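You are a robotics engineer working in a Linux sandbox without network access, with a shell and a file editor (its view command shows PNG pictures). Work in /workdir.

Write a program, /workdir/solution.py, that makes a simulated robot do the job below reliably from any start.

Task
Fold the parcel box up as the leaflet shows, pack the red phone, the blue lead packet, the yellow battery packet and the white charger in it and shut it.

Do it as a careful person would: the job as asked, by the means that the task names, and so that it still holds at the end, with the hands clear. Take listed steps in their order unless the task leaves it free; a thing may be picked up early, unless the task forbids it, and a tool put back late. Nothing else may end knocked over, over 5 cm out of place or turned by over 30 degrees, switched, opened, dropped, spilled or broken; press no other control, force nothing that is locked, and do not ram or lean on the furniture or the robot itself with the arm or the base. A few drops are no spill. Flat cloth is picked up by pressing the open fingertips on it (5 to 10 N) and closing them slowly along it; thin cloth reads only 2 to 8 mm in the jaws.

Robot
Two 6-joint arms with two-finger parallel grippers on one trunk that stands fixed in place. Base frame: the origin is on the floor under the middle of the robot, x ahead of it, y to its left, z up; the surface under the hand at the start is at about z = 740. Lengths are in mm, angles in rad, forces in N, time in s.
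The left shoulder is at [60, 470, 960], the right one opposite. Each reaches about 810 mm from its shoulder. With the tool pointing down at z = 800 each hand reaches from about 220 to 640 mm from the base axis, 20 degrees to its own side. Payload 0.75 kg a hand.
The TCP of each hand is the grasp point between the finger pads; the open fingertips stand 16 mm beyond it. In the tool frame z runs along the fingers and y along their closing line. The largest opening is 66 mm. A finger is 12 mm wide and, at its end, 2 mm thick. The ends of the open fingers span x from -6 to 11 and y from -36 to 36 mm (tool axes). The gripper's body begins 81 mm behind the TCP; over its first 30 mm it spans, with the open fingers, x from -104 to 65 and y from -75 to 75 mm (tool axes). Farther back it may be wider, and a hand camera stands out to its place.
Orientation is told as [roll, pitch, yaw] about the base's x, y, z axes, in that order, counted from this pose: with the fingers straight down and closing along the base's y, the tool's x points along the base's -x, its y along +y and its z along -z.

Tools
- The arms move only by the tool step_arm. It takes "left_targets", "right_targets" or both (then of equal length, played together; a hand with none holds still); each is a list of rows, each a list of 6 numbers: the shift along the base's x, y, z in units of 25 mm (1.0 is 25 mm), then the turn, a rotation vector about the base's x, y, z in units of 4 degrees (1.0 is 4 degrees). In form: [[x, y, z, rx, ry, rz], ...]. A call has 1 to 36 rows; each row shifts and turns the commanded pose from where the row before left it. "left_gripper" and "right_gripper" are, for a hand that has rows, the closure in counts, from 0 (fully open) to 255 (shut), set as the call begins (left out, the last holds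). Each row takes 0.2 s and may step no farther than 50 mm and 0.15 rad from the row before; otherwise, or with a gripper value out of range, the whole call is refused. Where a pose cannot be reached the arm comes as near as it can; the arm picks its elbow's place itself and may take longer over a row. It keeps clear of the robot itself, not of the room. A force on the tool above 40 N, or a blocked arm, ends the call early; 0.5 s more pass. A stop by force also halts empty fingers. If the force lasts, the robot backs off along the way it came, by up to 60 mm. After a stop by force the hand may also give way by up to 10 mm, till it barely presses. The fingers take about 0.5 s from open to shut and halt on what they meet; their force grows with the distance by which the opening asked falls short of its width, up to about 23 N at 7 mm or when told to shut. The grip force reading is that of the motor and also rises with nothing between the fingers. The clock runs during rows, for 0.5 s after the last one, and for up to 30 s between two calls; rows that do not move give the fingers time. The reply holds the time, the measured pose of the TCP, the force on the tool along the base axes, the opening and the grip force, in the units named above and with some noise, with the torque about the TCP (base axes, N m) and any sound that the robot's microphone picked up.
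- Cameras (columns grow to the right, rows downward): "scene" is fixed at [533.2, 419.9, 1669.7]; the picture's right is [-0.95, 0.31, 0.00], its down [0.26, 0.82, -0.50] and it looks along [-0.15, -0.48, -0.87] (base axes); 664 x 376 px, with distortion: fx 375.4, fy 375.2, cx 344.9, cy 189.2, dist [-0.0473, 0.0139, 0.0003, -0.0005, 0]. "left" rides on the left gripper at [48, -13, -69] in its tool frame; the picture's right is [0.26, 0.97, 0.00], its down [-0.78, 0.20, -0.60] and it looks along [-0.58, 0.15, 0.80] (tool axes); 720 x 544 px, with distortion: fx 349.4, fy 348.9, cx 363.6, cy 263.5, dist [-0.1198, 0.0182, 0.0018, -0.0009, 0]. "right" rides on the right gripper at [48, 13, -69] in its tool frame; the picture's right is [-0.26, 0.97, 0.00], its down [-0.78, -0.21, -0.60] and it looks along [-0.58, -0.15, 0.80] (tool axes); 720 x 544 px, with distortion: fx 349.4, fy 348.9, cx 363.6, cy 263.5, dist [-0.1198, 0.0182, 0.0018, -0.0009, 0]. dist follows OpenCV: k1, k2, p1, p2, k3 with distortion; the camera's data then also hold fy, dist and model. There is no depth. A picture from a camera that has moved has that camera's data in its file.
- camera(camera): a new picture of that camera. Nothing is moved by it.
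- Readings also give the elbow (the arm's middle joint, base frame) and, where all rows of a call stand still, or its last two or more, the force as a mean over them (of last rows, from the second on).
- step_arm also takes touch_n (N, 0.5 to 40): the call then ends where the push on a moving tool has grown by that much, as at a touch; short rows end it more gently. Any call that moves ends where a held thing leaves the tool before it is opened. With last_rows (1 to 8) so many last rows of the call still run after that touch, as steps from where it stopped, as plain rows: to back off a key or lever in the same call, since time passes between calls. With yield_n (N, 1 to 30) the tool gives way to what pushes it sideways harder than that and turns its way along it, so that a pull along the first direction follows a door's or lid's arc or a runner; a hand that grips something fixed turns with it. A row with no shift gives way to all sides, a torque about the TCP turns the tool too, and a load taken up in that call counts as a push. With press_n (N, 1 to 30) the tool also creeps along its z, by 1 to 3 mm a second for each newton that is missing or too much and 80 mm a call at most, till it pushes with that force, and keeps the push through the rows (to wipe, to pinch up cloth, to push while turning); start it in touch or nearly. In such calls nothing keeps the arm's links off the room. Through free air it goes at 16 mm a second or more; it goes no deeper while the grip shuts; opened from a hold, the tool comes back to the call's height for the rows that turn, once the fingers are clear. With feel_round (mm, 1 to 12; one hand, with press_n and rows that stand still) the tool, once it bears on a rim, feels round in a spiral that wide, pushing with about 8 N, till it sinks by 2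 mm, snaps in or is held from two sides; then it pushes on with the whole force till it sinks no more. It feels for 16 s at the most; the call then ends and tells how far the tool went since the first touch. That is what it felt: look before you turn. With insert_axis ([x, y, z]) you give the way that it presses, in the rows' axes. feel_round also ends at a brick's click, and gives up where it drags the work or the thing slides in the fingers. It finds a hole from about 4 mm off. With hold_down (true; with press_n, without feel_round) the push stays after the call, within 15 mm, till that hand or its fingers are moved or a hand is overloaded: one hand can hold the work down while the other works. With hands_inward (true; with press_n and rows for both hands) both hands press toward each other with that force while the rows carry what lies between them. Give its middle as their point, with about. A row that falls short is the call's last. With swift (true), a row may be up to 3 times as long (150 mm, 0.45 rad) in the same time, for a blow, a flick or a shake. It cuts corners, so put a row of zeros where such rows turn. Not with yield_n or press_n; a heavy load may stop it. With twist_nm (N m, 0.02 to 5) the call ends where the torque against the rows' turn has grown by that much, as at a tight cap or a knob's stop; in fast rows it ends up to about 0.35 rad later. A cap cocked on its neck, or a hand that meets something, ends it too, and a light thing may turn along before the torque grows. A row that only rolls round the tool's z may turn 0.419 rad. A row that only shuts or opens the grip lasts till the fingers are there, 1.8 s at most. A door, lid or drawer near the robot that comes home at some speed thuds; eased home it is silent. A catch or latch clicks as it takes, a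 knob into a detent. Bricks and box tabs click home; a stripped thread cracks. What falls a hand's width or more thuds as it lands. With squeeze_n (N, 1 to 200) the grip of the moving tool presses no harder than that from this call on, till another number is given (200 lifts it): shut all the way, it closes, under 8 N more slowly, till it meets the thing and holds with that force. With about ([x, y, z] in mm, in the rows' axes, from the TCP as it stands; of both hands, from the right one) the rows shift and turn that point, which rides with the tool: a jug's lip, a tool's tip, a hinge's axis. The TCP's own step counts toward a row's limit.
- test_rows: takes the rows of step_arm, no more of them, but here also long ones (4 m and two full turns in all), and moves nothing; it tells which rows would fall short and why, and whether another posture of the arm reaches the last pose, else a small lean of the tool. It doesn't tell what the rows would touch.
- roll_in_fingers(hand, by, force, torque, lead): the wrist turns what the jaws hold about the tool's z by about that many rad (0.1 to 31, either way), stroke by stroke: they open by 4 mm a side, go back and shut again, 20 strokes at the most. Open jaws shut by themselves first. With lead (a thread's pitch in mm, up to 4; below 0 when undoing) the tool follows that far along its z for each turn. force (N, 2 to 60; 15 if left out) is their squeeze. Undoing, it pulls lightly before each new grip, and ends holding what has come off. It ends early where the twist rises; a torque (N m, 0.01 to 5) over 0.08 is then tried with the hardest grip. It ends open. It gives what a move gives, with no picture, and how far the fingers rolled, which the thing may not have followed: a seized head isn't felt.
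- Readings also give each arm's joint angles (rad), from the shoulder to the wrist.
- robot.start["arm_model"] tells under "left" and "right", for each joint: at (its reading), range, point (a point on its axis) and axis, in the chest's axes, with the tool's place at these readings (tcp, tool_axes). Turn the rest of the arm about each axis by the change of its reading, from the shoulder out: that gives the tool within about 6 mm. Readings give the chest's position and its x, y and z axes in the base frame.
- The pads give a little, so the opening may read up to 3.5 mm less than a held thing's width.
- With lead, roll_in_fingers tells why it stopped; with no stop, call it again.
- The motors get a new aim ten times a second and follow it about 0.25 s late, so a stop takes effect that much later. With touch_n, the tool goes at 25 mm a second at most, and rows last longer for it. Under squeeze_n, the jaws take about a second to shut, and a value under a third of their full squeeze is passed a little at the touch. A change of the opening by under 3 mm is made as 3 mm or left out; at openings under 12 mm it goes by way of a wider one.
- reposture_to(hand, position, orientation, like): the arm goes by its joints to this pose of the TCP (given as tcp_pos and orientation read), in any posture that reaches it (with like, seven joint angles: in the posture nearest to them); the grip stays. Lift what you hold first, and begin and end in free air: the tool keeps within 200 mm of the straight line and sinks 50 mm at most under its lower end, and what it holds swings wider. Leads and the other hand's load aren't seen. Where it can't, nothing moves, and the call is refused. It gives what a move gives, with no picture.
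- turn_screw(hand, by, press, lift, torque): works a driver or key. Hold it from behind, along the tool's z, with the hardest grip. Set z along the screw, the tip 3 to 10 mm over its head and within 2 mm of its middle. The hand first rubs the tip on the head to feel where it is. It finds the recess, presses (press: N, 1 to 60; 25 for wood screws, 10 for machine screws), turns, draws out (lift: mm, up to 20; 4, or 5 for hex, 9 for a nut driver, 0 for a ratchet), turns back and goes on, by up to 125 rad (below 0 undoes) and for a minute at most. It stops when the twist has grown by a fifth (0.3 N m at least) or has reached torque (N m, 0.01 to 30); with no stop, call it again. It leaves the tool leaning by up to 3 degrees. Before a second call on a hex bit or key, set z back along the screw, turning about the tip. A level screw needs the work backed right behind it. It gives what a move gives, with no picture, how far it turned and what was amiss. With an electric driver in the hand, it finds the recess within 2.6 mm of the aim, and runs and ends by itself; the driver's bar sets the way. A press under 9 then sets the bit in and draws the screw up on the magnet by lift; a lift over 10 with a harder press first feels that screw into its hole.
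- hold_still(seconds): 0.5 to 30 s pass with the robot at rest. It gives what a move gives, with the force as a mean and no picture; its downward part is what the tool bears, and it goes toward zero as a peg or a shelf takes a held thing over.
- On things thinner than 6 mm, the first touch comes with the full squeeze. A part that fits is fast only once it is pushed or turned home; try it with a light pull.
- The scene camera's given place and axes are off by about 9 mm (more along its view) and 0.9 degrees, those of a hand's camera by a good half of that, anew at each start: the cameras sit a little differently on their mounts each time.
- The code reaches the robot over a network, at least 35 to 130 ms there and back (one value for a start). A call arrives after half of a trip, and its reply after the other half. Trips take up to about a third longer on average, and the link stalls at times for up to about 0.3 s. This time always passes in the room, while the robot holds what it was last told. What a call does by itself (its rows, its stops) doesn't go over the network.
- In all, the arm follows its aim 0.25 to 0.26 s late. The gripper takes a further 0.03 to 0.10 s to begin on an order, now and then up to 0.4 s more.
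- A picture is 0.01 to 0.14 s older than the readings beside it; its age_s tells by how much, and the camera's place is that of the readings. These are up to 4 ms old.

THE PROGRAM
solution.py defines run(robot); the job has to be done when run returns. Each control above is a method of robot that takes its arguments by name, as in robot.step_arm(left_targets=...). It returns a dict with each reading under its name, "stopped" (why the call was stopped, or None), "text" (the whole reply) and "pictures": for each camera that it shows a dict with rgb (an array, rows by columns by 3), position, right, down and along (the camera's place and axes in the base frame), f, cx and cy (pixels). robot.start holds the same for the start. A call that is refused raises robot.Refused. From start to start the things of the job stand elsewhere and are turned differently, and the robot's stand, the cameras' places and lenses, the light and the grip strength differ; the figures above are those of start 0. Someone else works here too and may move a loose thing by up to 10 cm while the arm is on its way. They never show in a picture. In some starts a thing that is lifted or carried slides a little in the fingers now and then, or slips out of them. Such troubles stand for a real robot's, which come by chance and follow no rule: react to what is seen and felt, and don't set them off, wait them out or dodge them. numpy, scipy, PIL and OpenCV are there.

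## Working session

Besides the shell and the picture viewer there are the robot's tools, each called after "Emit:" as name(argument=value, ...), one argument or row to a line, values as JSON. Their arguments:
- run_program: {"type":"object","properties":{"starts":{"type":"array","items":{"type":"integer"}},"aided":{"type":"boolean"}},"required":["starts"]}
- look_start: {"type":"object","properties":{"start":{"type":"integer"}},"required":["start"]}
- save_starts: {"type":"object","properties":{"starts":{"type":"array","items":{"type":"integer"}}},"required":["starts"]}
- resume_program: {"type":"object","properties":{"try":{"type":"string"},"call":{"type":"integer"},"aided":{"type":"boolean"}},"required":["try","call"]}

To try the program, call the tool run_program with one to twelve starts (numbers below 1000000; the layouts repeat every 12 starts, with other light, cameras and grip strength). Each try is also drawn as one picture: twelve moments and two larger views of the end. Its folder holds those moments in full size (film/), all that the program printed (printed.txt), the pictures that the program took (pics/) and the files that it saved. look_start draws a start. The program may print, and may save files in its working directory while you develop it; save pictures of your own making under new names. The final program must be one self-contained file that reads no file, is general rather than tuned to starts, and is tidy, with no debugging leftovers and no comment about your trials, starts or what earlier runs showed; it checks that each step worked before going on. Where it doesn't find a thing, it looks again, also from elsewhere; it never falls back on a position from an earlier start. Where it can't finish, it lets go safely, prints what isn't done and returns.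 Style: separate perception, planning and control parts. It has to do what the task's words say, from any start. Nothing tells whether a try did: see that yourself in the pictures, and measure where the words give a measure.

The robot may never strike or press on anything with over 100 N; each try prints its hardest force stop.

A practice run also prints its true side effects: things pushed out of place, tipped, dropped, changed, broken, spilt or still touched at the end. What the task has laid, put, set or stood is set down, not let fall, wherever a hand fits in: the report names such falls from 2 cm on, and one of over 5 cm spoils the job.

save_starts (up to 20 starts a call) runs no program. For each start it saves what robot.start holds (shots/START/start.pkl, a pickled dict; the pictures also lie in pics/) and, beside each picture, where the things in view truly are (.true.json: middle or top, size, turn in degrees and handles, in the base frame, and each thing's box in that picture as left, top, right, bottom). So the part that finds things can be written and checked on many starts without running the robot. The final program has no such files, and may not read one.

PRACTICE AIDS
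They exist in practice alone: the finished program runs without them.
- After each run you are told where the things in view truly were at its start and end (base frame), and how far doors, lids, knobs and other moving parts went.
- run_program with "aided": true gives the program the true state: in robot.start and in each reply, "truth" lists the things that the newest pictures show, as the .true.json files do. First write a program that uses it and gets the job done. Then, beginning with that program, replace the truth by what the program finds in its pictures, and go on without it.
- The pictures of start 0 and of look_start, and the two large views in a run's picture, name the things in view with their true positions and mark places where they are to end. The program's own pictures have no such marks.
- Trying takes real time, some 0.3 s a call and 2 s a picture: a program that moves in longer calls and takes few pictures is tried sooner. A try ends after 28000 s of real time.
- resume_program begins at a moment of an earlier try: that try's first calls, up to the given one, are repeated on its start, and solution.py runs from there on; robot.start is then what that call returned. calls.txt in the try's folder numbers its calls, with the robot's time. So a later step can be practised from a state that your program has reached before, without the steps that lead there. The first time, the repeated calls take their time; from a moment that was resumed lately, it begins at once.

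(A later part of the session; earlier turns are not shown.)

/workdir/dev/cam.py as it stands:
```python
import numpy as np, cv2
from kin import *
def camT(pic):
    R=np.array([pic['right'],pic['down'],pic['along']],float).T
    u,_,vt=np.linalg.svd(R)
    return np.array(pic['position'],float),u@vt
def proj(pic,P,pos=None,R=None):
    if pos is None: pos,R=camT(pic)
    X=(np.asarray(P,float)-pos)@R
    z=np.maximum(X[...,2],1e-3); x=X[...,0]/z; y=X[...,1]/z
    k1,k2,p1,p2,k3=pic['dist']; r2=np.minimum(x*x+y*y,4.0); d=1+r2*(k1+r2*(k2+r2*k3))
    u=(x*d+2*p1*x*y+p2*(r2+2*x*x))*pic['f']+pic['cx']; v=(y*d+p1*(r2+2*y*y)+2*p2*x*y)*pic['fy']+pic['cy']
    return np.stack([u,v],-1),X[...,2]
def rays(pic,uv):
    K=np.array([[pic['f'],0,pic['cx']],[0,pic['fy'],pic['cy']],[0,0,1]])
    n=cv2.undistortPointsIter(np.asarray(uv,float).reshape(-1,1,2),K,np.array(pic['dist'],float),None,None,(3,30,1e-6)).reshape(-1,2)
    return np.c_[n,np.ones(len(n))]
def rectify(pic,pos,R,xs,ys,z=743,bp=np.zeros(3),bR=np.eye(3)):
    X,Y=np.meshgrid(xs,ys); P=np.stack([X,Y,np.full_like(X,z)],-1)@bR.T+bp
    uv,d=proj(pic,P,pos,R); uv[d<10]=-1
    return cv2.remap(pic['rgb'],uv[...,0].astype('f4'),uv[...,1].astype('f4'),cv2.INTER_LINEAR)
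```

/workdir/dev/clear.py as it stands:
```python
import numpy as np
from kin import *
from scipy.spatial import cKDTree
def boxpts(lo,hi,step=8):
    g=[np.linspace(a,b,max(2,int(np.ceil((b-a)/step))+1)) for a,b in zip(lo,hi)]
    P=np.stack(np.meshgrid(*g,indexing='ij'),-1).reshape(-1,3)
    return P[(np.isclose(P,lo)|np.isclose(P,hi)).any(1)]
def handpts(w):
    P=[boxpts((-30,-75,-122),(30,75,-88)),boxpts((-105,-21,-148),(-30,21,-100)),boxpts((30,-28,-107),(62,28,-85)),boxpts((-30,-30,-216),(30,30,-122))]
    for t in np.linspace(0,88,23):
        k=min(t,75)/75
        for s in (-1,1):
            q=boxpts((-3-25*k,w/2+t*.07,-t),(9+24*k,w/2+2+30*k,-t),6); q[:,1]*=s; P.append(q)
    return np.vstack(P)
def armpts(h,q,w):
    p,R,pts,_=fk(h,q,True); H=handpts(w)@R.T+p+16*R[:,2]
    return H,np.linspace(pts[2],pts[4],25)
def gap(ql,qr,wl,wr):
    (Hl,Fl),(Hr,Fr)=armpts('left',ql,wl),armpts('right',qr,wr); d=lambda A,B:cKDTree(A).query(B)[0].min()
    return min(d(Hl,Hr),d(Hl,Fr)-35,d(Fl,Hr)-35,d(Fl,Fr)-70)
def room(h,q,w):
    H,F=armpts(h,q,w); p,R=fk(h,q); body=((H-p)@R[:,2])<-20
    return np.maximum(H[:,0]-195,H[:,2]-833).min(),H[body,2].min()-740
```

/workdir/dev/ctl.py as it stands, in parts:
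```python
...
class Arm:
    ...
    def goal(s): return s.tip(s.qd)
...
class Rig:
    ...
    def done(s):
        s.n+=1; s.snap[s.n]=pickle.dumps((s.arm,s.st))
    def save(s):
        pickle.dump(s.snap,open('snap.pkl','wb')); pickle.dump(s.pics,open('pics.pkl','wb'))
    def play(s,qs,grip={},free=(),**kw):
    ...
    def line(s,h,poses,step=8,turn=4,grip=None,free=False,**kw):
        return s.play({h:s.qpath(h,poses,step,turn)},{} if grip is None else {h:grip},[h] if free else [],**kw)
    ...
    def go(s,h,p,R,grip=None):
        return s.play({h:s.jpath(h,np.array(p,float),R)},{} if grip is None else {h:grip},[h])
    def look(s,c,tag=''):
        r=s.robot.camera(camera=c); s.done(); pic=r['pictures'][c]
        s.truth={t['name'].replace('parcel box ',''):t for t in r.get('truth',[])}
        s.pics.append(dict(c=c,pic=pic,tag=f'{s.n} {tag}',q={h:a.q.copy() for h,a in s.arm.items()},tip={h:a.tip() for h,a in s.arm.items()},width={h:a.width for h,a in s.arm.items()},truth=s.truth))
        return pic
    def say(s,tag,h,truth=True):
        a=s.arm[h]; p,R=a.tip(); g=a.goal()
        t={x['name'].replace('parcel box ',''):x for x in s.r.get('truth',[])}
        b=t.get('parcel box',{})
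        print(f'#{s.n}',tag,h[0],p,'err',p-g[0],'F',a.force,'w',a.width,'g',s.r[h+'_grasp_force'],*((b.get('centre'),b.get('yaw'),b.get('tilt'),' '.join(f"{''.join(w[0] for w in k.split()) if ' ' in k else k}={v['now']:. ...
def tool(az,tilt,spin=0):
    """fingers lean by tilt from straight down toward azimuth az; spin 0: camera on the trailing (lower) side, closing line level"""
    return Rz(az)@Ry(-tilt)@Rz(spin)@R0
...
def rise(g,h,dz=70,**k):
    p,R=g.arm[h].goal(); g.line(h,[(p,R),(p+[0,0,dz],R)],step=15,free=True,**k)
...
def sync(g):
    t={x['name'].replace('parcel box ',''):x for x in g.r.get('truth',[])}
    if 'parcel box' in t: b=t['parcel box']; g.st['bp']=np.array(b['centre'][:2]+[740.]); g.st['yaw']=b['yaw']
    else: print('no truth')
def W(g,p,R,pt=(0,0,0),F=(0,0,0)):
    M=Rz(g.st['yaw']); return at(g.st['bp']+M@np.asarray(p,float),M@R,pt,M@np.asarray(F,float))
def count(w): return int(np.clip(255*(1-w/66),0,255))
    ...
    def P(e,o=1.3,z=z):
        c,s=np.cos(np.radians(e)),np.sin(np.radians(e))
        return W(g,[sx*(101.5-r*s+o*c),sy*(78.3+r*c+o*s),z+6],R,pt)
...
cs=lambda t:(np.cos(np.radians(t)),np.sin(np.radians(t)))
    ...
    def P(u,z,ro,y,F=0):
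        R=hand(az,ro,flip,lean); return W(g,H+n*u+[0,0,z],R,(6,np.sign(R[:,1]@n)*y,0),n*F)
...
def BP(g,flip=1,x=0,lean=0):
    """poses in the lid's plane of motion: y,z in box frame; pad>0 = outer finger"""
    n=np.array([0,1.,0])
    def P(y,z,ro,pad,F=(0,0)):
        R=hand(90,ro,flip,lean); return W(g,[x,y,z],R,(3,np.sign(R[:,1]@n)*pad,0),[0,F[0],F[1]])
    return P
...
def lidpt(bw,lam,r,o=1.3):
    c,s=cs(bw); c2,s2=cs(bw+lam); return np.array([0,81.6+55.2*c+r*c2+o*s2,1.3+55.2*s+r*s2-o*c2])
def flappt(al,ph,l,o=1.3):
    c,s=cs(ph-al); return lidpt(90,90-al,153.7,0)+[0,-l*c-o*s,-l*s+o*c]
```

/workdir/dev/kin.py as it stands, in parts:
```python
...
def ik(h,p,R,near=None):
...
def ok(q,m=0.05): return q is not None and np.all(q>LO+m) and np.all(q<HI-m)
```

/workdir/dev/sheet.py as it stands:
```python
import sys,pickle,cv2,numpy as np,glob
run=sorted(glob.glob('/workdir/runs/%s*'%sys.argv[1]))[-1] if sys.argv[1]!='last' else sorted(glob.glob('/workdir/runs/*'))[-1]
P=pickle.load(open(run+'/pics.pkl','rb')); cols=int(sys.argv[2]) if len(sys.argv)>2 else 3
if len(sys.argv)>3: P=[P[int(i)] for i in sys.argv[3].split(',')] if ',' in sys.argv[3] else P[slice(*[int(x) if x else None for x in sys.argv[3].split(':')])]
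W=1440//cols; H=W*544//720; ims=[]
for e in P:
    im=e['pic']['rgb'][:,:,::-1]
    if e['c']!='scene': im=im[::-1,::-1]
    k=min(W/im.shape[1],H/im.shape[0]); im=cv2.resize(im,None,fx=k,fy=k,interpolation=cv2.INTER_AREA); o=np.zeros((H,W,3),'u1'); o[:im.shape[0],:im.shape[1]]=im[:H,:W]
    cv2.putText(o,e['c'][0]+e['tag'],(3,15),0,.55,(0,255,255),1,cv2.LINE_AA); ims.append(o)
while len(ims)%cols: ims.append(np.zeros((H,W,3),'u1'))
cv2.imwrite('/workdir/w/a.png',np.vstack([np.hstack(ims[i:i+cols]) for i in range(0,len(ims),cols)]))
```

```bash
cd /workdir
cat > solution.py <<'E'
import sys; sys.path.insert(0,'/workdir/dev')
from ctl import *
def run(robot):
    g=Rig(robot,('046_start7',347)); h='left'; r='right'
    try:
        g.st.update(bp=np.array([408,116,740.]),yaw=178); P=BP(g,1)
        RP=lambda al,bw=90,o=1.3:W(g,lidpt(bw,90-al,104,o),tool(-90,52),(9,0,0))
        LP=lambda al,ph,l=25,o=1.3:W(g,flappt(al,ph,l,o),tool(90,62),(-3,0,0))
        LQ=lambda y,z:W(g,[0,y,z],tool(90,62),(-3,0,0))
        g.line(r,[RP(45),RP(65),RP(65,70),RP(65,50),RP(65,40,30)],step=14); g.say('rel',r)
        S=lambda al,bw=90,rr=50,ro=-46,o=1.3:P(*lidpt(bw,90-al,rr,o)[1:],ro,-35)
        g.go(r,*S(60,45,70,-46,40)[:2],grip=0); g.look(r)
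        g.line(r,[S(60,50,60,-46,10),S(60,70,55),S(60,90),S(45)],step=10); g.say('45',r)
        g.line(r,[S(30)]*4); g.say('30',r); g.say('',h,False)
        g.look(h); sync(g)
        g.line(h,[LQ(-125,45),LQ(-125,105),LP(30,58,25,14)],free=True,step=14); g.look(h)
        g.line(h,[LP(30,58),LP(29,80),LP(28,100),LP(27,112)],step=4); g.say('flap',h); g.say('',r,False)
        g.line(h,[LP(24,112,26),LP(20,112,26),LP(17,110,26),LP(14,106,22)],step=5); g.say('in',h)
        g.line(r,[S(20,90,50,-42),S(10,90,50,-38)]); g.say('10',r); g.look(h)
        g.line(h,[LQ(-70,72),LQ(-90,76),LQ(-140,95)]); g.say('off',h)
        g.line(r,[S(0,90,50,-35),S(-4,90,50,-35)]+[S(-8,90,50,-35)]*15,step=5); g.say('shut',r)
        rise(g,r,90); g.say('free',r); robot.hold_still(seconds=10); g.done(); g.look(h); g.say('end',r); g.look('scene')
    finally: g.save()
E
python3 dev/dry.py 408 116 178
```

```text
dry ok
```

Emit:
resume_program(
  try="046_start7",
  call=347,
  aided=true,
)

```text
start 7: the program ran to its end; ended at 853 s after 18 calls; force stops 0; side effects: px box lid is still touched; picture: runs/047_start7/film.png
truly, at the start (base frame, mm): parcel box middle [374.0, -13.0, 741.0], turned -173.0 degrees; red phone middle [289.0, 369.0, 748.0], turned -99.0 degrees; parcel box inside top [375.0, -14.0, 743.0], turned -173.0 degrees; blue lead packet middle [414.0, 263.0, 750.0], turned 144.0 degrees; yellow battery packet middle [570.0, 366.0, 748.0], turned 21.0 degrees; white charger middle [302.0, 276.0, 752.0], turned 53.0 degrees; parcel box right side middle [246.0, -28.0, 741.0], turned to 0.0 degrees (shut 90.0, open 0.0); parcel box right front ear middle [233.0, 79.0, 741.0], turned to -0.0 degrees (shut 90.0, open 0.0); parcel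 box front wall middle [361.0, 96.0, 741.0], turned to -0.0 degrees (shut 90.0, open 0.0); parcel box wall top middle [358.0, 127.0, 741.0], turned to -0.0 degrees (shut 90.0, open 0.0); parcel box right back ear middle [259.0, -135.0, 741.0], turned to 0.0 degrees (shut 90.0, open 0.0); parcel box inner wall middle [354.0, 157.0, 741.0], turned to -0.0 degrees (shut 90.0, open 0.0); parcel box back wall middle [387.0, -121.0, 741.0], turned to -0.0 degrees (shut 90.0, open 0.0); parcel box left side middle [503.0, 3.0, 741.0], turned to 0.0 degrees (shut 90.0, open 0.0); parcel box left front ear middle [490.0, 110.0, 741.0], turned to -0.0 degrees (shut 90.0, open 0.0); parcel box right lid wing middle [283.0, -242.0, 741.0], turned to 0.0 degrees (shut 90.0, open 0.0)
truly, at the end (base frame, mm): parcel box middle [409.0, 117.0, 741.0], turned 178.0 degrees; red phone middle [357.0, 112.0, 751.0], turned 178.0 degrees; parcel box lid middle [407.0, 59.0, 856.0], turned to 54.8 degrees (shut 90.0, open 0.0); parcel box wall top middle [412.0, 195.0, 797.0], turned to 78.7 degrees (shut 90.0, open 0.0); parcel box lid flap middle [410.0, 125.0, 921.0], turned to 52.2 degrees (shut 90.0, open 0.0); parcel box front wall middle [412.0, 199.0, 769.0], turned to 89.6 degrees (shut 90.0, open 0.0); parcel box left lid wing middle [501.0, 75.0, 847.0], turned to 99.7 degrees (shut 90.0, open 0.0); parcel box inner wall middle [412.0, 192.0, 771.0], turned to 100.4 degrees (shut 90.0, open 0.0); parcel box right lid wing middle [315.0, 82.0, 847.0], turned to 99.3 degrees (shut 90.0, open 0.0); parcel box back wall middle [406.0, 26.0, 767.0], turned to 69.4 degrees (shut 90.0, open 0.0); parcel box left back ear middle [479.0, 35.0, 770.0], turned to 88.1 degrees (shut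 90.0, open 0.0); parcel box right back ear middle [334.0, 41.0, 770.0], turned to 88.4 degrees (shut 90.0, open 0.0); parcel box left side middle [511.0, 113.0, 769.0], turned to 88.9 degrees (shut 90.0, open 0.0); parcel box right side middle [308.0, 121.0, 769.0], turned to 88.9 degrees (shut 90.0, open 0.0); box leaflet middle [733.0, 10.0, 873.0], turned -96.0 degrees
truly, parts that move: parcel box right side turns from 90 (shut) to 0 (open) degrees: 0 at the start, 0 to 88.9 on the way, 88.9 at the end; parcel box right front ear turns from 90 (shut) to 0 (open) degrees: -0 at the start, -0 to -0 on the way, -0 at the end; parcel box front wall turns from 90 (shut) to 0 (open) degrees: -0 at the start, -0 to 89.6 on the way, 89.6 at the end; parcel box wall top turns from 90 (shut) to 0 (open) degrees: -0 at the start, -0 to 78.8 on the way, 78.7 at the end; parcel box right back ear turns from 90 (shut) to 0 (open) degrees: 0 at the start, 0 to 90.1 on the way, 88.4 at the end; parcel box inner wall turns from 90 (shut) to 0 (open) degrees: -0 at the start, -0 to 100.4 on the way, 100.4 at the end; parcel box back wall turns from 90 (shut) to 0 (open) degrees: -0 at the start, -0 to 90.5 on the way, 69.4 at the end; parcel box left side turns from 90 (shut) to 0 (open) degrees: 0 at the start, 0 to 88.9 on the way, 88.9 at the end
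#348 rel r [401.6 -72.8 867.8] err [0.2 0.5 2.4] F [ 6.5  6.  -4.8] w 39.6 g 0.0 [408.0, 115.0, 741.0] 178.0 0 bw=46 fw=90 iw=100 lbe=88 llw=100 ls=89 lid=28 lf=58 rlw=99 rs=89 wt=79
#351 45 r [410.   43.7 811. ] err [ 1.5 -0.8  3.4] F [-7.1 -7.4  4. ] w 65.7 g 0.7 [408.0, 115.0, 741.0] 178.0 0 bw=87 fw=90 iw=100 lbe=89 llw=100 ls=89 lid=42 rbe=89 rlw=99 wt=79
#352 30 r [410.8  53.2 802.2] err [2.  0.5 4.7] F [-6.  -7.8  4.4] w 65.8 g 0.5 [408.0, 115.0, 741.0] 178.0 0 bw=90 fw=90 iw=100 lbe=90 llw=100 lid=52 lf=58 rbe=90 rlw=99 wt=79
#352  l [412.2 204.3 774.4] err [ 1.3 -0.1 -2.9] F [-1.1  2.1  1.7] w 30.0 g 0.0
#356 flap l [411.3 175.6 837.9] err [ 1.2  0.4 -0.9] F [-4.5  3.4  3.2] w 30.0 g 0.1 [410.0, 116.0, 741.0] 178.0 0 bw=90 fw=90 iw=100 lbe=90 llw=100 ls=89 lid=53 lf=102 rbe=90 rlw=99 wt=79
#356  r [412.3  53.7 802.1] err [3.5 1.  4.7] F [-2.9 -4.6  3.1] w 65.7 g 0.0
#357 in l [411.6 183.4 809.8] err [ 1.2 -1.1  0.8] F [-4.1  1.8  4.6] w 30.0 g 0.1 [410.0, 116.0, 741.0] 178.0 0 bw=85 fw=90 iw=100 lbe=89 llw=100 ls=89 lid=69 lf=96 rbe=89 rlw=99 wt=79
#358 10 r [411.4  56.4 795.8] err [ 2.5  1.6 10.9] F [ -8.5 -10.7   8.3] w 65.9 g 1.1 [410.0, 116.0, 741.0] 178.0 0 bw=90 fw=90 iw=100 lbe=90 llw=100 ls=89 lid=64 lf=101 rbe=90 rlw=99 wt=79
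#360 off l [411.9 253.8 833.5] err [-1.  -2.5  1.2] F [ 5.8 -1.3 -5.9] w 30.0 g 0.0 [410.0, 116.0, 741.0] 178.0 0 bw=90 fw=90 iw=100 lbe=90 llw=100 ls=89 lid=68 lf=59 rbe=90 rlw=99 rs=89 wt=79
#361 shut r [411.2  58.4 780.7] err [ 2.3  4.  10. ] F [-3.9 -6.1  5.3] w 66.0 g 1.0 [410.0, 116.0, 741.0] 178.0 0 bw=90 fw=90 iw=100 lbe=90 llw=100 ls=89 lid=84 lf=53 rbe=90 rlw=99 rs=89 wt=79
#362 free r [407.9  54.7 860.3] err [-1.   0.4 -0.4] F [-2.3 -2.3 -4.7] w 65.7 g 0.0 [409.0, 117.0, 741.0] 178.0 0 bw=70 fw=90 iw=100 lbe=88 llw=100 ls=89 lid=55 lf=52 rbe=88 rlw=99 rs=89 wt=79
#364 end r [407.9  54.7 860.3] err [-1.   0.4 -0.4] F [-2.3 -2.3 -4.7] w 65.7 g 0.0 [409.0, 117.0, 741.0] 178.0 0 bw=70 fw=90 iw=100 lbe=88 llw=100 ls=89 lid=55 lf=52 rbe=88 rlw=99 rs=89 wt=79
```

```bash
cd /workdir
cat > solution.py <<'E'
import sys; sys.path.insert(0,'/workdir/dev')
from ctl import *
def run(robot):
    g=Rig(robot,('047_start7',352)); h='left'; r='right'
    try:
        g.st.update(bp=np.array([408,115,740.]),yaw=178); P=BP(g,1)
        LP=lambda al,ph,l=22,o=1.3:W(g,flappt(al,ph,l,o+6*abs(cs(62-ph+al)[1])),tool(90,62),(3,0,0))
        LQ=lambda y,z:W(g,[0,y,z],tool(90,62),(-3,0,0))
        S=lambda al,bw=90,rr=50,ro=-46,o=1.3:P(*lidpt(bw,90-al,rr,o)[1:],ro,-35)
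        g.line(h,[LQ(-125,45),LQ(-125,125),LP(38,58,22,14)],free=True,step=14); g.look(h)
        g.line(h,[LP(38,58),LP(35,72),LP(32,85)],step=4); g.say('85',h)
        g.line(h,[LP(29,100),LP(26,112)],step=4); g.say('112',h); g.look(h)
        g.line(h,[LP(22,112),LP(18,110)],step=5); g.say('18',h)
        g.line(h,[LP(15,106),LP(13,103)],step=5); g.say('13',h); g.look(h)
        g.line(r,[S(15,90,50,-42),S(2,90,50,-38)]); g.say('10',r)
        g.line(h,[LQ(-75,74),LQ(-90,76),LQ(-140,95)]); g.say('off',h); g.look(h)
        g.line(r,[S(-4,90,50,-35),S(-10,90,50,-35)]+[S(-16,90,50,-35)]*15,step=5); g.say('shut',r)
        g.line(r,[S(20,90,50,-35),S(40,70,80,-35,20),S(40,50,120,-35,40)],step=10); g.say('free',r); robot.hold_still(seconds=10); g.done(); g.look(h); g.say('end',r); g.look('scene')
    finally: g.save()
E
python3 dev/dry.py 408 116 178
```

```text
dry ok
```

Emit:
resume_program(
  try="047_start7",
  call=352,
  aided=true,
)

```text
start 7: the program ran to its end; ended at 860 s after 16 calls; force stops 0; side effects: none; picture: runs/048_start7/film.png
truly, at the start (base frame, mm): parcel box middle [374.0, -13.0, 741.0], turned -173.0 degrees; red phone middle [289.0, 369.0, 748.0], turned -99.0 degrees; parcel box inside top [375.0, -14.0, 743.0], turned -173.0 degrees; blue lead packet middle [414.0, 263.0, 750.0], turned 144.0 degrees; yellow battery packet middle [570.0, 366.0, 748.0], turned 21.0 degrees; white charger middle [302.0, 276.0, 752.0], turned 53.0 degrees; parcel box right side middle [246.0, -28.0, 741.0], turned to 0.0 degrees (shut 90.0, open 0.0); parcel box right front ear middle [233.0, 79.0, 741.0], turned to -0.0 degrees (shut 90.0, open 0.0); parcel box front wall middle [361.0, 96.0, 741.0], turned to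 -0.0 degrees (shut 90.0, open 0.0); parcel box wall top middle [358.0, 127.0, 741.0], turned to -0.0 degrees (shut 90.0, open 0.0); parcel box right back ear middle [259.0, -135.0, 741.0], turned to 0.0 degrees (shut 90.0, open 0.0); parcel box inner wall middle [354.0, 157.0, 741.0], turned to -0.0 degrees (shut 90.0, open 0.0); parcel box back wall middle [387.0, -121.0, 741.0], turned to -0.0 degrees (shut 90.0, open 0.0); parcel box left side middle [503.0, 3.0, 741.0], turned to 0.0 degrees (shut 90.0, open 0.0); parcel box left front ear middle [490.0, 110.0, 741.0], turned to -0.0 degrees (shut 90.0, open 0.0); parcel box right lid wing middle [283.0, -242.0, 741.0], turned to 0.0 degrees (shut 90.0, open 0.0)
truly, at the end (base frame, mm): parcel box middle [411.0, 114.0, 741.0], turned 178.0 degrees; red phone middle [358.0, 109.0, 751.0], turned 178.0 degrees; parcel box wall top middle [413.0, 193.0, 797.0], turned to 78.7 degrees (shut 90.0, open 0.0); parcel box lid middle [408.0, 14.0, 859.0], turned to 50.5 degrees (shut 90.0, open 0.0); parcel box front wall middle [413.0, 196.0, 769.0], turned to 89.6 degrees (shut 90.0, open 0.0); parcel box inner wall middle [413.0, 189.0, 771.0], turned to 100.4 degrees (shut 90.0, open 0.0); parcel box lid flap middle [409.0, 49.0, 946.0], turned to 46.4 degrees (shut 90.0, open 0.0); parcel box left lid wing middle [502.0, 33.0, 859.0], turned to 99.1 degrees (shut 90.0, open 0.0); parcel box right lid wing middle [315.0, 38.0, 859.0], turned to 98.7 degrees (shut 90.0, open 0.0); parcel box back wall middle [408.0, 15.0, 763.0], turned to 51.3 degrees (shut 90.0, open 0.0); parcel box left back ear middle [481.0, 33.0, 770.0], turned to 87.9 degrees (shut 90.0, open 0.0); parcel box right back ear middle [336.0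, 37.0, 770.0], turned to 88.4 degrees (shut 90.0, open 0.0); parcel box right side middle [309.0, 117.0, 769.0], turned to 88.8 degrees (shut 90.0, open 0.0); parcel box left side middle [513.0, 111.0, 769.0], turned to 88.8 degrees (shut 90.0, open 0.0); box leaflet middle [733.0, 10.0, 873.0], turned -96.0 degrees
truly, parts that move: parcel box right side turns from 90 (shut) to 0 (open) degrees: 0 at the start, 0 to 88.8 on the way, 88.8 at the end; parcel box right front ear turns from 90 (shut) to 0 (open) degrees: -0 at the start, -0 to -0 on the way, -0 at the end; parcel box front wall turns from 90 (shut) to 0 (open) degrees: -0 at the start, -0 to 89.6 on the way, 89.6 at the end; parcel box wall top turns from 90 (shut) to 0 (open) degrees: -0 at the start, -0 to 78.8 on the way, 78.7 at the end; parcel box right back ear turns from 90 (shut) to 0 (open) degrees: 0 at the start, 0 to 92.7 on the way, 88.4 at the end; parcel box inner wall turns from 90 (shut) to 0 (open) degrees: -0 at the start, -0 to 100.4 on the way, 100.4 at the end; parcel box back wall turns from 90 (shut) to 0 (open) degrees: -0 at the start, -0 to 90.5 on the way, 51.3 at the end; parcel box left side turns from 90 (shut) to 0 (open) degrees: 0 at the start, 0 to 88.8 on the way, 88.8 at the end
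#355 85 l [411.  177.8 864.2] err [ 0.8  0.5 -0.2] F [1.7 2.1 4.1] w 30.2 g 0.1 [408.0, 115.0, 741.0] 178.0 0 bw=85 iw=100 lbe=89 llw=100 ls=89 lid=67 lf=72 rbe=89 rlw=99 rs=89
#356 112 l [411.2 179.  843.9] err [ 1.1  3.6 -0.9] F [-5.6  9.4  6.9] w 30.2 g 0.5 [408.0, 113.0, 741.0] 178.0 0 bw=86 iw=100 lbe=89 llw=99 ls=89 lid=72 lf=87 rbe=89 rlw=99 rs=89
#358 18 l [410.1 183.  822.5] err [-0.2  1.3 -2. ] F [-3.4  2.6  4. ] w 30.2 g 0.6 [409.0, 112.0, 741.0] 178.0 0 bw=86 fw=90 iw=100 llw=99 ls=89 lid=64 lf=90 rlw=99 rs=89 wt=79
#359 13 l [408.2 184.8 810.5] err [-2.3 -1.  -1.3] F [-5.   0.7  3.3] w 30.0 g 0.1 [409.0, 113.0, 741.0] 178.0 0 bw=86 fw=90 iw=100 llw=99 ls=89 lid=62 lf=58 rlw=99 rs=89 wt=79
#361 10 r [415.1  58.5 798.6] err [ 6.2  2.8 20.6] F [-10.1 -14.8  13.8] w 66.0 g 1.0 [411.0, 115.0, 741.0] 178.0 0 bw=90 fw=90 iw=100 lbe=90 llw=99 ls=89 lid=62 lf=63 rbe=90 rlw=99 rs=89 wt=79
#362 off l [411.8 255.1 833.7] err [-1.2 -1.2  1.3] F [ 5.4 -0.7 -5.5] w 30.0 g 0.1 [411.0, 115.0, 741.0] 178.0 0 bw=88 fw=90 iw=100 lbe=89 llw=99 ls=89 lid=78 lf=46 rbe=89 rlw=99 rs=89 wt=79
#364 shut r [412.5  58.6 779.1] err [ 3.7  5.6 15.2] F [ 3.   2.8 10.3] w 66.0 g 1.2 [411.0, 115.0, 741.0] 178.0 0 bw=90 fw=90 iw=100 lbe=93 llw=99 ls=89 lid=86 lf=42 rbe=93 rlw=99 rs=89 wt=79
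#365 free r [406.3 -49.4 889.7] err [ 1.  -0.1  1.1] F [ 6.4  7.4 -1.8] w 65.7 g 0.0 [411.0, 114.0, 741.0] 178.0 0 bw=51 fw=90 iw=100 lbe=88 llw=99 ls=89 lid=50 lf=46 rbe=88 rlw=99 rs=89 wt=79
#367 end r [406.3 -49.4 889.7] err [ 1.  -0.1  1.1] F [ 6.4  7.4 -1.8] w 65.7 g 0.0 [411.0, 114.0, 741.0] 178.0 0 bw=51 fw=90 iw=100 lbe=88 llw=99 ls=89 lid=50 lf=46 rbe=88 rlw=99 rs=89 wt=79
```

```bash
cd /workdir
cat > solution.py <<'E'
import sys; sys.path.insert(0,'/workdir/dev')
from ctl import *
def run(robot):
    g=Rig(robot,('047_start7',352)); h='left'; r='right'
    try:
        g.st.update(bp=np.array([408,115,740.]),yaw=178); P=BP(g,1); PL=BP(g,-1)
        LQ=lambda y,z:W(g,[0,y,z],tool(90,62),(-3,0,0))
        S=lambda al,bw=90,rr=50,ro=-46,o=1.3:P(*lidpt(bw,90-al,rr,o)[1:],ro,-35)
        def C(al,ph,a,l,dz=0):
            U=lidpt(90,90-al,153.7-a); L=flappt(al,ph,l); d=U-L; m=(U+L)/2
            return PL(m[1],m[2]+dz,np.degrees(np.arctan2(d[2],d[1])),0),count(np.linalg.norm(d))
        g.line(h,[LQ(-125,45),LQ(-140,170)],free=True,step=14); g.go(h,*C(38,58,32,38,40)[0][:2],grip=0); g.look(h)
        g.line(h,[C(38,58,32,38,5)[0]],free=True)
        for c in ((34,66,32,37),(31,80,33,36),(29,95,34,35),(27,110,35,33),(21,110,35,31),(17,107,35,29),(12,101,35,24)):
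            p,w=C(*c); g.line(h,[p,p],grip=w,step=5); g.say(f'{c}',h)
        g.look(h); U=lambda al,ro,w,F=0:PL(*lidpt(90,90-al,125)[1:],ro,w/2,(0,-F))
        g.line(h,[U(10,8,42)]); g.line(h,[U(9,8,66)]*3,grip=0); g.say('open',h)
        g.line(h,[U(0,5,66),U(0,5,66,8)]+[U(0,5,66,8)]*20,step=4); g.say('shut',h)
        g.line(r,[S(40,70,80,-46,20),S(40,50,120,-35,40)],step=10); g.say('free',r)
        rise(g,h,100); g.say('free',h); robot.hold_still(seconds=25); g.done(); g.look(h); g.say('end',r); g.look(r); g.look('scene')
    finally: g.save()
E
python3 dev/dry.py 408 116 178
```

```text
Traceback (most recent call last):
  File "/workdir/dev/dry.py", line 19, in <module>
    runpy.run_path('/workdir/solution.py')['run'](R); print('dry ok')
    ~~~~~~~~~~~~~~~~~~~~~~~~~~~~~~~~~~~~~~~~~~~~~^^^
  File "/workdir/solution.py", line 15, in run
    p,w=C(*c); g.line(h,[p,p],grip=w,step=5); g.say(f'{c}',h)
               ~~~~~~^^^^^^^^^^^^^^^^^^^^^^^
  File "/workdir/dev/ctl.py", line 105, in line
    return s.play({h:s.qpath(h,poses,step,turn)},{} if grip is None else {h:grip},[h] if free else [],**kw)
                     ~~~~~~~^^^^^^^^^^^^^^^^^^^
  File "/workdir/dev/ctl.py", line 100, in qpath
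    if not ok(q,.02): raise RuntimeError(f'unreachable {h} {p} {q}')
                      ^^^^^^^^^^^^^^^^^^^^^^^^^^^^^^^^^^^^^^^^^^^^^^
RuntimeError: unreachable left [406.6 159.9 834.5] [ 0.5  0.4  1.8  0.7  0.7 -3.1]
```

```bash
cd /workdir; sed -i 's/PL=BP(g,-1)/PL=BP(g,1)/' solution.py; python3 dev/dry.py 408 116 178
```

```text
Traceback (most recent call last):
  File "/workdir/dev/dry.py", line 19, in <module>
    runpy.run_path('/workdir/solution.py')['run'](R); print('dry ok')
    ~~~~~~~~~~~~~~~~~~~~~~~~~~~~~~~~~~~~~~~~~~~~~^^^
  File "/workdir/solution.py", line 12, in run
    g.line(h,[LQ(-125,45),LQ(-140,170)],free=True,step=14); g.go(h,*C(38,58,32,38,40)[0][:2],grip=0); g.look(h)
                                                            ~~~~^^^^^^^^^^^^^^^^^^^^^^^^^^^^^^^^^^^^
  File "/workdir/dev/ctl.py", line 113, in go
    return s.play({h:s.jpath(h,np.array(p,float),R)},{} if grip is None else {h:grip},[h])
                     ~~~~~~~^^^^^^^^^^^^^^^^^^^^^^^
  File "/workdir/dev/ctl.py", line 108, in jpath
    if not ok(q,.02): raise RuntimeError(f'unreachable {h} {p} {q}')
                      ^^^^^^^^^^^^^^^^^^^^^^^^^^^^^^^^^^^^^^^^^^^^^^
RuntimeError: unreachable left [412.6 159.5 915.9] [ 0.7  0.5  1.3  3.1 -1.4 -2.4]
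```

```bash
cd /workdir; sed -i 's/g.go(h,\*C(38,58,32,38,40)\[0\]\[:2\],grip=0)/g.line(h,[C(38,58,32,38,40)[0]],grip=0,step=20,turn=6,free=True)/' solution.py; python3 dev/dry.py 408 116 178
```

```text
dry ok
```

Emit:
resume_program(
  try="047_start7",
  call=352,
  aided=true,
)

```text
start 7: the program ran to its end; ended at 884 s after 21 calls; force stops 0; side effects: none; picture: runs/049_start7/film.png
truly, at the start (base frame, mm): parcel box middle [374.0, -13.0, 741.0], turned -173.0 degrees; red phone middle [289.0, 369.0, 748.0], turned -99.0 degrees; parcel box inside top [375.0, -14.0, 743.0], turned -173.0 degrees; blue lead packet middle [414.0, 263.0, 750.0], turned 144.0 degrees; yellow battery packet middle [570.0, 366.0, 748.0], turned 21.0 degrees; white charger middle [302.0, 276.0, 752.0], turned 53.0 degrees; parcel box right side middle [246.0, -28.0, 741.0], turned to 0.0 degrees (shut 90.0, open 0.0); parcel box right front ear middle [233.0, 79.0, 741.0], turned to -0.0 degrees (shut 90.0, open 0.0); parcel box front wall middle [361.0, 96.0, 741.0], turned to -0.0 degrees (shut 90.0, open 0.0); parcel box wall top middle [358.0, 127.0, 741.0], turned to -0.0 degrees (shut 90.0, open 0.0); parcel box right back ear middle [259.0, -135.0, 741.0], turned to 0.0 degrees (shut 90.0, open 0.0); parcel box inner wall middle [354.0, 157.0, 741.0], turned to -0.0 degrees (shut 90.0, open 0.0); parcel box back wall middle [387.0, -121.0, 741.0], turned to -0.0 degrees (shut 90.0, open 0.0); parcel box left side middle [503.0, 3.0, 741.0], turned to 0.0 degrees (shut 90.0, open 0.0); parcel box left front ear middle [490.0, 110.0, 741.0], turned to -0.0 degrees (shut 90.0, open 0.0); parcel box right lid wing middle [283.0, -242.0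, 741.0], turned to 0.0 degrees (shut 90.0, open 0.0)
truly, at the end (base frame, mm): parcel box middle [409.0, 114.0, 741.0], turned 178.0 degrees; parcel box inside top [409.0, 113.0, 743.0], turned 178.0 degrees; parcel box wall top middle [412.0, 193.0, 797.0], turned to 79.0 degrees (shut 90.0, open 0.0); parcel box lid middle [409.0, 107.0, 793.0], turned to 94.6 degrees (shut 90.0, open 0.0); parcel box inner wall middle [412.0, 189.0, 771.0], turned to 100.4 degrees (shut 90.0, open 0.0); parcel box front wall middle [412.0, 196.0, 769.0], turned to 89.6 degrees (shut 90.0, open 0.0); parcel box lid flap middle [412.0, 185.0, 767.0], turned to 85.0 degrees (shut 90.0, open 0.0); parcel box back wall middle [406.0, 32.0, 769.0], turned to 87.9 degrees (shut 90.0, open 0.0); parcel box left lid wing middle [502.0, 106.0, 772.0], turned to 99.1 degrees (shut 90.0, open 0.0); parcel box left side middle [511.0, 111.0, 769.0], turned to 89.7 degrees (shut 90.0, open 0.0); parcel box right side middle [307.0, 118.0, 769.0], turned to 89.7 degrees (shut 90.0, open 0.0); box leaflet middle [733.0, 10.0, 873.0], turned -96.0 degrees
truly, parts that move: parcel box right side turns from 90 (shut) to 0 (open) degrees: 0 at the start, 0 to 89.7 on the way, 89.7 at the end; parcel box right front ear turns from 90 (shut) to 0 (open) degrees: -0 at the start, -0 to -0 on the way, -0 at the end; parcel box front wall turns from 90 (shut) to 0 (open) degrees: -0 at the start, -0 to 89.6 on the way, 89.6 at the end; parcel box wall top turns from 90 (shut) to 0 (open) degrees: -0 at the start, -0 to 79 on the way, 79 at the end; parcel box right back ear turns from 90 (shut) to 0 (open) degrees: 0 at the start, 0 to 0 on the way, 0 at the end; parcel box inner wall turns from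 90 (shut) to 0 (open) degrees: -0 at the start, -0 to 100.4 on the way, 100.4 at the end; parcel box back wall turns from 90 (shut) to 0 (open) degrees: -0 at the start, -0 to 90.4 on the way, 87.9 at the end; parcel box left side turns from 90 (shut) to 0 (open) degrees: 0 at the start, 0 to 89.7 on the way, 89.7 at the end
#357 (34, 66, 32, 37) l [413.2 161.4 865.5] err [ 0.6 -1.7  0.7] F [ 7.2 -6.1 -0.8] w 60.1 g 0.2 None None None bw=90 iw=100 llw=100 lid=56 lf=68 rlw=99 rs=89
#358 (31, 80, 33, 36) l [413.5 162.8 855. ] err [ 0.8 -0.   0.5] F [ 8.2 -4.8 -1.4] w 54.2 g 0.7 None None None bw=86 iw=100 llw=100 lid=64 lf=76 rlw=99 rs=89
#359 (29, 95, 34, 35) l [413.7 160.1 848.2] err [ 1.1 -0.1  0.6] F [ 7.  -3.  -0.4] w 48.5 g 0.6 None None None bw=85 iw=100 llw=100 lid=68 lf=91 rlw=99 rs=89
#360 (27, 110, 35, 33) l [414.5 158.9 843.1] err [2.  1.9 0.5] F [4.1 0.3 0.3] w 41.9 g 1.1 None None None bw=85 iw=100 llw=100 lid=69 lf=103 rlw=99 rs=89
#361 (21, 110, 35, 31) l [414.5 163.1 827.9] err [ 1.9  1.9 -2.5] F [1.6 3.4 5.5] w 41.9 g 0.7 None None None bw=86 iw=100 llw=99 lid=74 lf=103 rlw=99 rs=89
#362 (17, 107, 35, 29) l [414.4 164.6 820.7] err [ 1.7  0.6 -1.8] F [1.9 1.  4.6] w 40.0 g 2.7 None None None bw=86 iw=100 llw=99 lid=77 lf=104 rlw=99 rs=89
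#363 (12, 101, 35, 24) l [414.3 167.9 812. ] err [ 1.5  0.7 -1.4] F [-6.4  6.1  4.7] w 40.0 g 2.9 None None None bw=87 iw=100 llw=99 lid=82 lf=97 rlw=99 rs=89
#366 open l [414.  185.4 813.8] err [ 0.4 -3.7  1. ] F [ 7.2 -6.5 -1.6] w 66.0 g 0.0 [409.0, 114.0, 741.0] 178.0 0 bw=87 fw=90 iw=100 llw=99 ls=89 lid=83 lf=93 rlw=99 rs=89 wt=79
#367 shut l [413.2 190.8 789.5] err [-0.5 -0.4 -5.4] F [ 0.3 -0.4  8.2] w 66.0 g 0.0 [409.0, 114.0, 741.0] 178.0 0 bw=89 fw=90 iw=100 llw=99 ls=90 lid=94 lf=86 rlw=99 rs=90 wt=79
#368 free r [405.8 -50.  890.4] err [ 0.6 -0.7  1.8] F [ 7.7  7.5 -2.2] w 65.7 g 0.1 [409.0, 114.0, 741.0] 178.0 0 bw=89 fw=90 iw=100 llw=99 ls=90 lid=94 lf=86 rlw=99 rs=90 wt=79
#369 free l [413.7 190.2 895.2] err [ 0.1 -0.9  0.3] F [ 1.8 -0.3 -3.5] w 66.0 g 0.1 [409.0, 114.0, 741.0] 178.0 0 bw=88 fw=90 iw=100 llw=99 ls=90 lid=95 lf=85 rlw=99 rs=90 wt=79
#371 end r [405.4 -51.  890.3] err [ 0.1 -1.7  1.6] F [ 6.3  5.7 -3.2] w 65.7 g 0.1 [409.0, 114.0, 741.0] 178.0 0 bw=88 fw=90 iw=100 llw=99 ls=90 lid=95 lf=85 rlw=99 rs=90 wt=79
```

```bash
cd /workdir; cp solution.py dev/close_ok.py
python3 dev/sheet.py last 3
```

```text
(no output)
```

View /workdir/w/a.png

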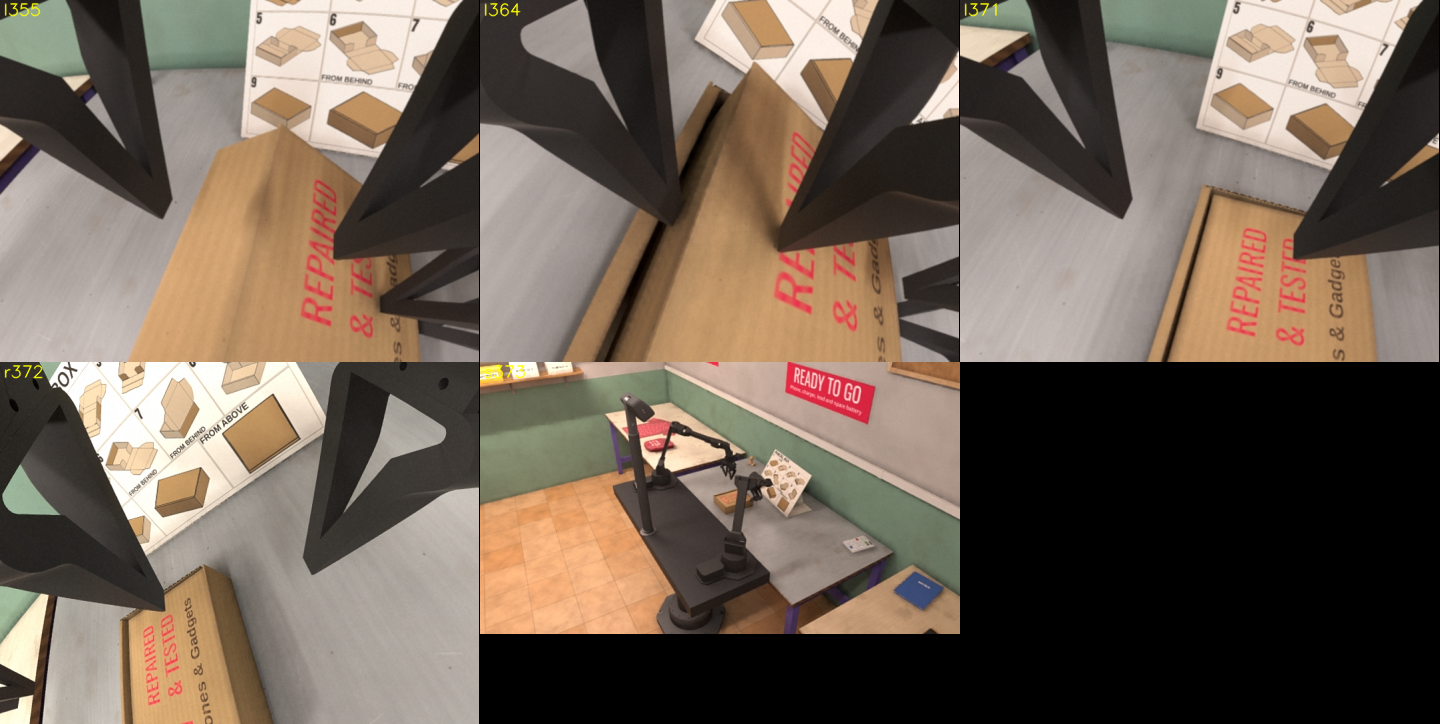

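```bash
cd /workdir; cat > solution.py <<'E'
import sys; sys.path.insert(0,'/workdir/dev')
from ctl import *
def run(robot):
    g=Rig(robot); rng=np.random.default_rng(1)
    T={t['name']:t for t in robot.start.get('truth',[])}; b=T.get('parcel box',dict(centre=[401,-126,741],yaw=-155))
    g.st.update(bp=np.array(b['centre'][:2]+[740.]),yaw=b['yaw'])
    try:
        for h,o in (('right','left'),('left','right')):
            s=1 if o=='left' else -1; a=g.arm[h]
            g.go(o,[380,s*480,1000],tool(0,5)); n=0
            while n<30:
                p=np.array([rng.uniform(280,540),rng.uniform(-380,60) if h=='right' else rng.uniform(-150,200),rng.uniform(810,960)])
                R=tool(rng.uniform(-180,180),rng.uniform(0,45),rng.uniform(-180,180)); q=ik(h,p-16*R[:,2],R)
                if not ok(q,.15) or q[4]<.3 or abs(q[3])>1.4 or np.abs(q-a.qd)[3:].sum()>3.2: continue
                H=clear.armpts(h,q,66)[0]
                if H[:,0].max()>610 or H[:,0].min()<215: continue
                c=p+R@[48,0,-85]; d=R@[-.3,0,.95]; hit=c+d*(740-c[2])/d[2]; u=Rz(-g.st['yaw'])@(hit-g.st['bp'])
                if abs(u[0])>90 or not -130<u[1]<280: continue
                path=np.linspace(a.qd,q,int(np.abs(q-a.qd).max()/.07+np.linalg.norm(a.goal()[0]-p)/35)+2)[1:]
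                Hs=np.vstack([clear.armpts(h,x,66)[0] for x in path])
                if Hs[:,2].min()<790 or Hs[:,0].max()>630 or (Hs[Hs[:,0]<205,2]<850).any(): continue
                g.play({h:[np.r_[x,np.zeros(6)] for x in path]+[np.r_[q,np.zeros(6)]]*2},free=[h]); g.look(h); g.pics[-1]['dirn']=a.dirn.copy(); g.pics[-1]['err']=a.q-q; n+=1
                if n%10==0:
                    for k in (1,-1):
                        g.play({h:[np.r_[q+k*.05*np.array([1,-1,-1,1,1,1])*j,np.zeros(6)] for j in (.5,1,1,.5,0,0,0)]},free=[h]); g.look(h); g.pics[-1]['dirn']=a.dirn.copy(); g.pics[-1]['err']=a.q-q
            p,R=a.goal(); g.line(h,[(np.r_[p[:2],900],R)],step=25)
            xy=[0,70] if h=='right' else [0,-150]; R=tool(-90 if h=='right' else 90,20); P=lambda z,F=0:W(g,[*xy,z],R,(9,0,0),(0,0,-F))
            g.line(h,[P(150)],step=25,turn=6); g.line(h,[P(40)],free=True,step=12); g.look(h)
            for z,F in ((12,0),(0,8),(0,22),(0,8)):
                g.line(h,[P(z,F)]*4,step=4); g.look(h); g.pics[-1]['F']=F; g.say(f'F{F}',h,False)
            rise(g,h,120); g.line(h,[a.goal()]*5,grip=255); g.look(h); g.line(h,[a.goal()]*5,grip=128); g.look(h); g.line(h,[a.goal()]*5,grip=0); g.look(h)
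    finally: g.save()
E
python3 - <<'E'
import json,glob
for s in range(12):
    T={}
    for f in glob.glob(f'/workdir/shots/{s}/pics/*.true.json'):
        d=json.load(open(f)); 
        for t in (d if isinstance(d,list) else d.get('things',d)): T[t['name']]=t
    print(s,[(k[:7],t.get('centre'),t.get('yaw'),t.get('size')) for k,t in T.items() if 'parcel' not in k and (s==0 or k.split()[0] not in('red','blue','white','yellow'))], {tuple(t['size']) for k,t in T.items() if k.split()[0] in('red','blue','white','yellow')}, T.get('parcel box',{}).get('size'))
E
```

```text
0 [('red pho', [639.0, 120.0, 748.0], 115.0, [49.0, 112.0, 17.0]), ('blue le', [553.0, 205.0, 750.0], 30.0, [42.0, 85.0, 20.0]), ('yellow ', [612.0, -126.0, 748.0], -28.0, [44.0, 66.0, 16.0]), ('white c', [531.0, 45.0, 752.0], -153.0, [40.0, 52.0, 24.0])] {(42.0, 85.0, 20.0), (40.0, 52.0, 24.0), (49.0, 112.0, 17.0), (44.0, 66.0, 16.0)} [203.0, 163.0, 3.0]
1 [] {(42.0, 85.0, 20.0), (40.0, 52.0, 24.0), (49.0, 112.0, 17.0), (44.0, 66.0, 16.0)} [203.0, 163.0, 3.0]
2 [] {(42.0, 85.0, 20.0), (40.0, 52.0, 24.0), (49.0, 112.0, 17.0), (44.0, 66.0, 16.0)} [203.0, 163.0, 3.0]
3 [] {(42.0, 85.0, 20.0), (40.0, 52.0, 24.0), (49.0, 112.0, 17.0), (44.0, 66.0, 16.0)} [203.0, 163.0, 3.0]
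4 [] {(42.0, 85.0, 20.0), (40.0, 52.0, 24.0), (49.0, 112.0, 17.0), (44.0, 66.0, 16.0)} [203.0, 163.0, 3.0]
5 [] {(42.0, 85.0, 20.0), (40.0, 52.0, 24.0), (49.0, 112.0, 17.0), (44.0, 66.0, 16.0)} [203.0, 163.0, 3.0]
6 [] {(42.0, 85.0, 20.0), (40.0, 52.0, 24.0), (49.0, 112.0, 17.0), (44.0, 66.0, 16.0)} [203.0, 163.0, 3.0]
7 [] {(42.0, 85.0, 20.0), (40.0, 52.0, 24.0), (49.0, 112.0, 17.0), (44.0, 66.0, 16.0)} [203.0, 163.0, 3.0]
8 [] {(42.0, 85.0, 20.0), (40.0, 52.0, 24.0), (49.0, 112.0, 17.0), (44.0, 66.0, 16.0)} [203.0, 163.0, 3.0]
9 [] {(42.0, 85.0, 20.0), (40.0, 52.0, 24.0), (49.0, 112.0, 17.0), (44.0, 66.0, 16.0)} [203.0, 163.0, 3.0]
10 [] {(42.0, 85.0, 20.0), (40.0, 52.0, 24.0), (49.0, 112.0, 17.0), (44.0, 66.0, 16.0)} [203.0, 163.0, 3.0]
11 [] {(42.0, 85.0, 20.0), (40.0, 52.0, 24.0), (49.0, 112.0, 17.0), (44.0, 66.0, 16.0)} [203.0, 163.0, 3.0]
```

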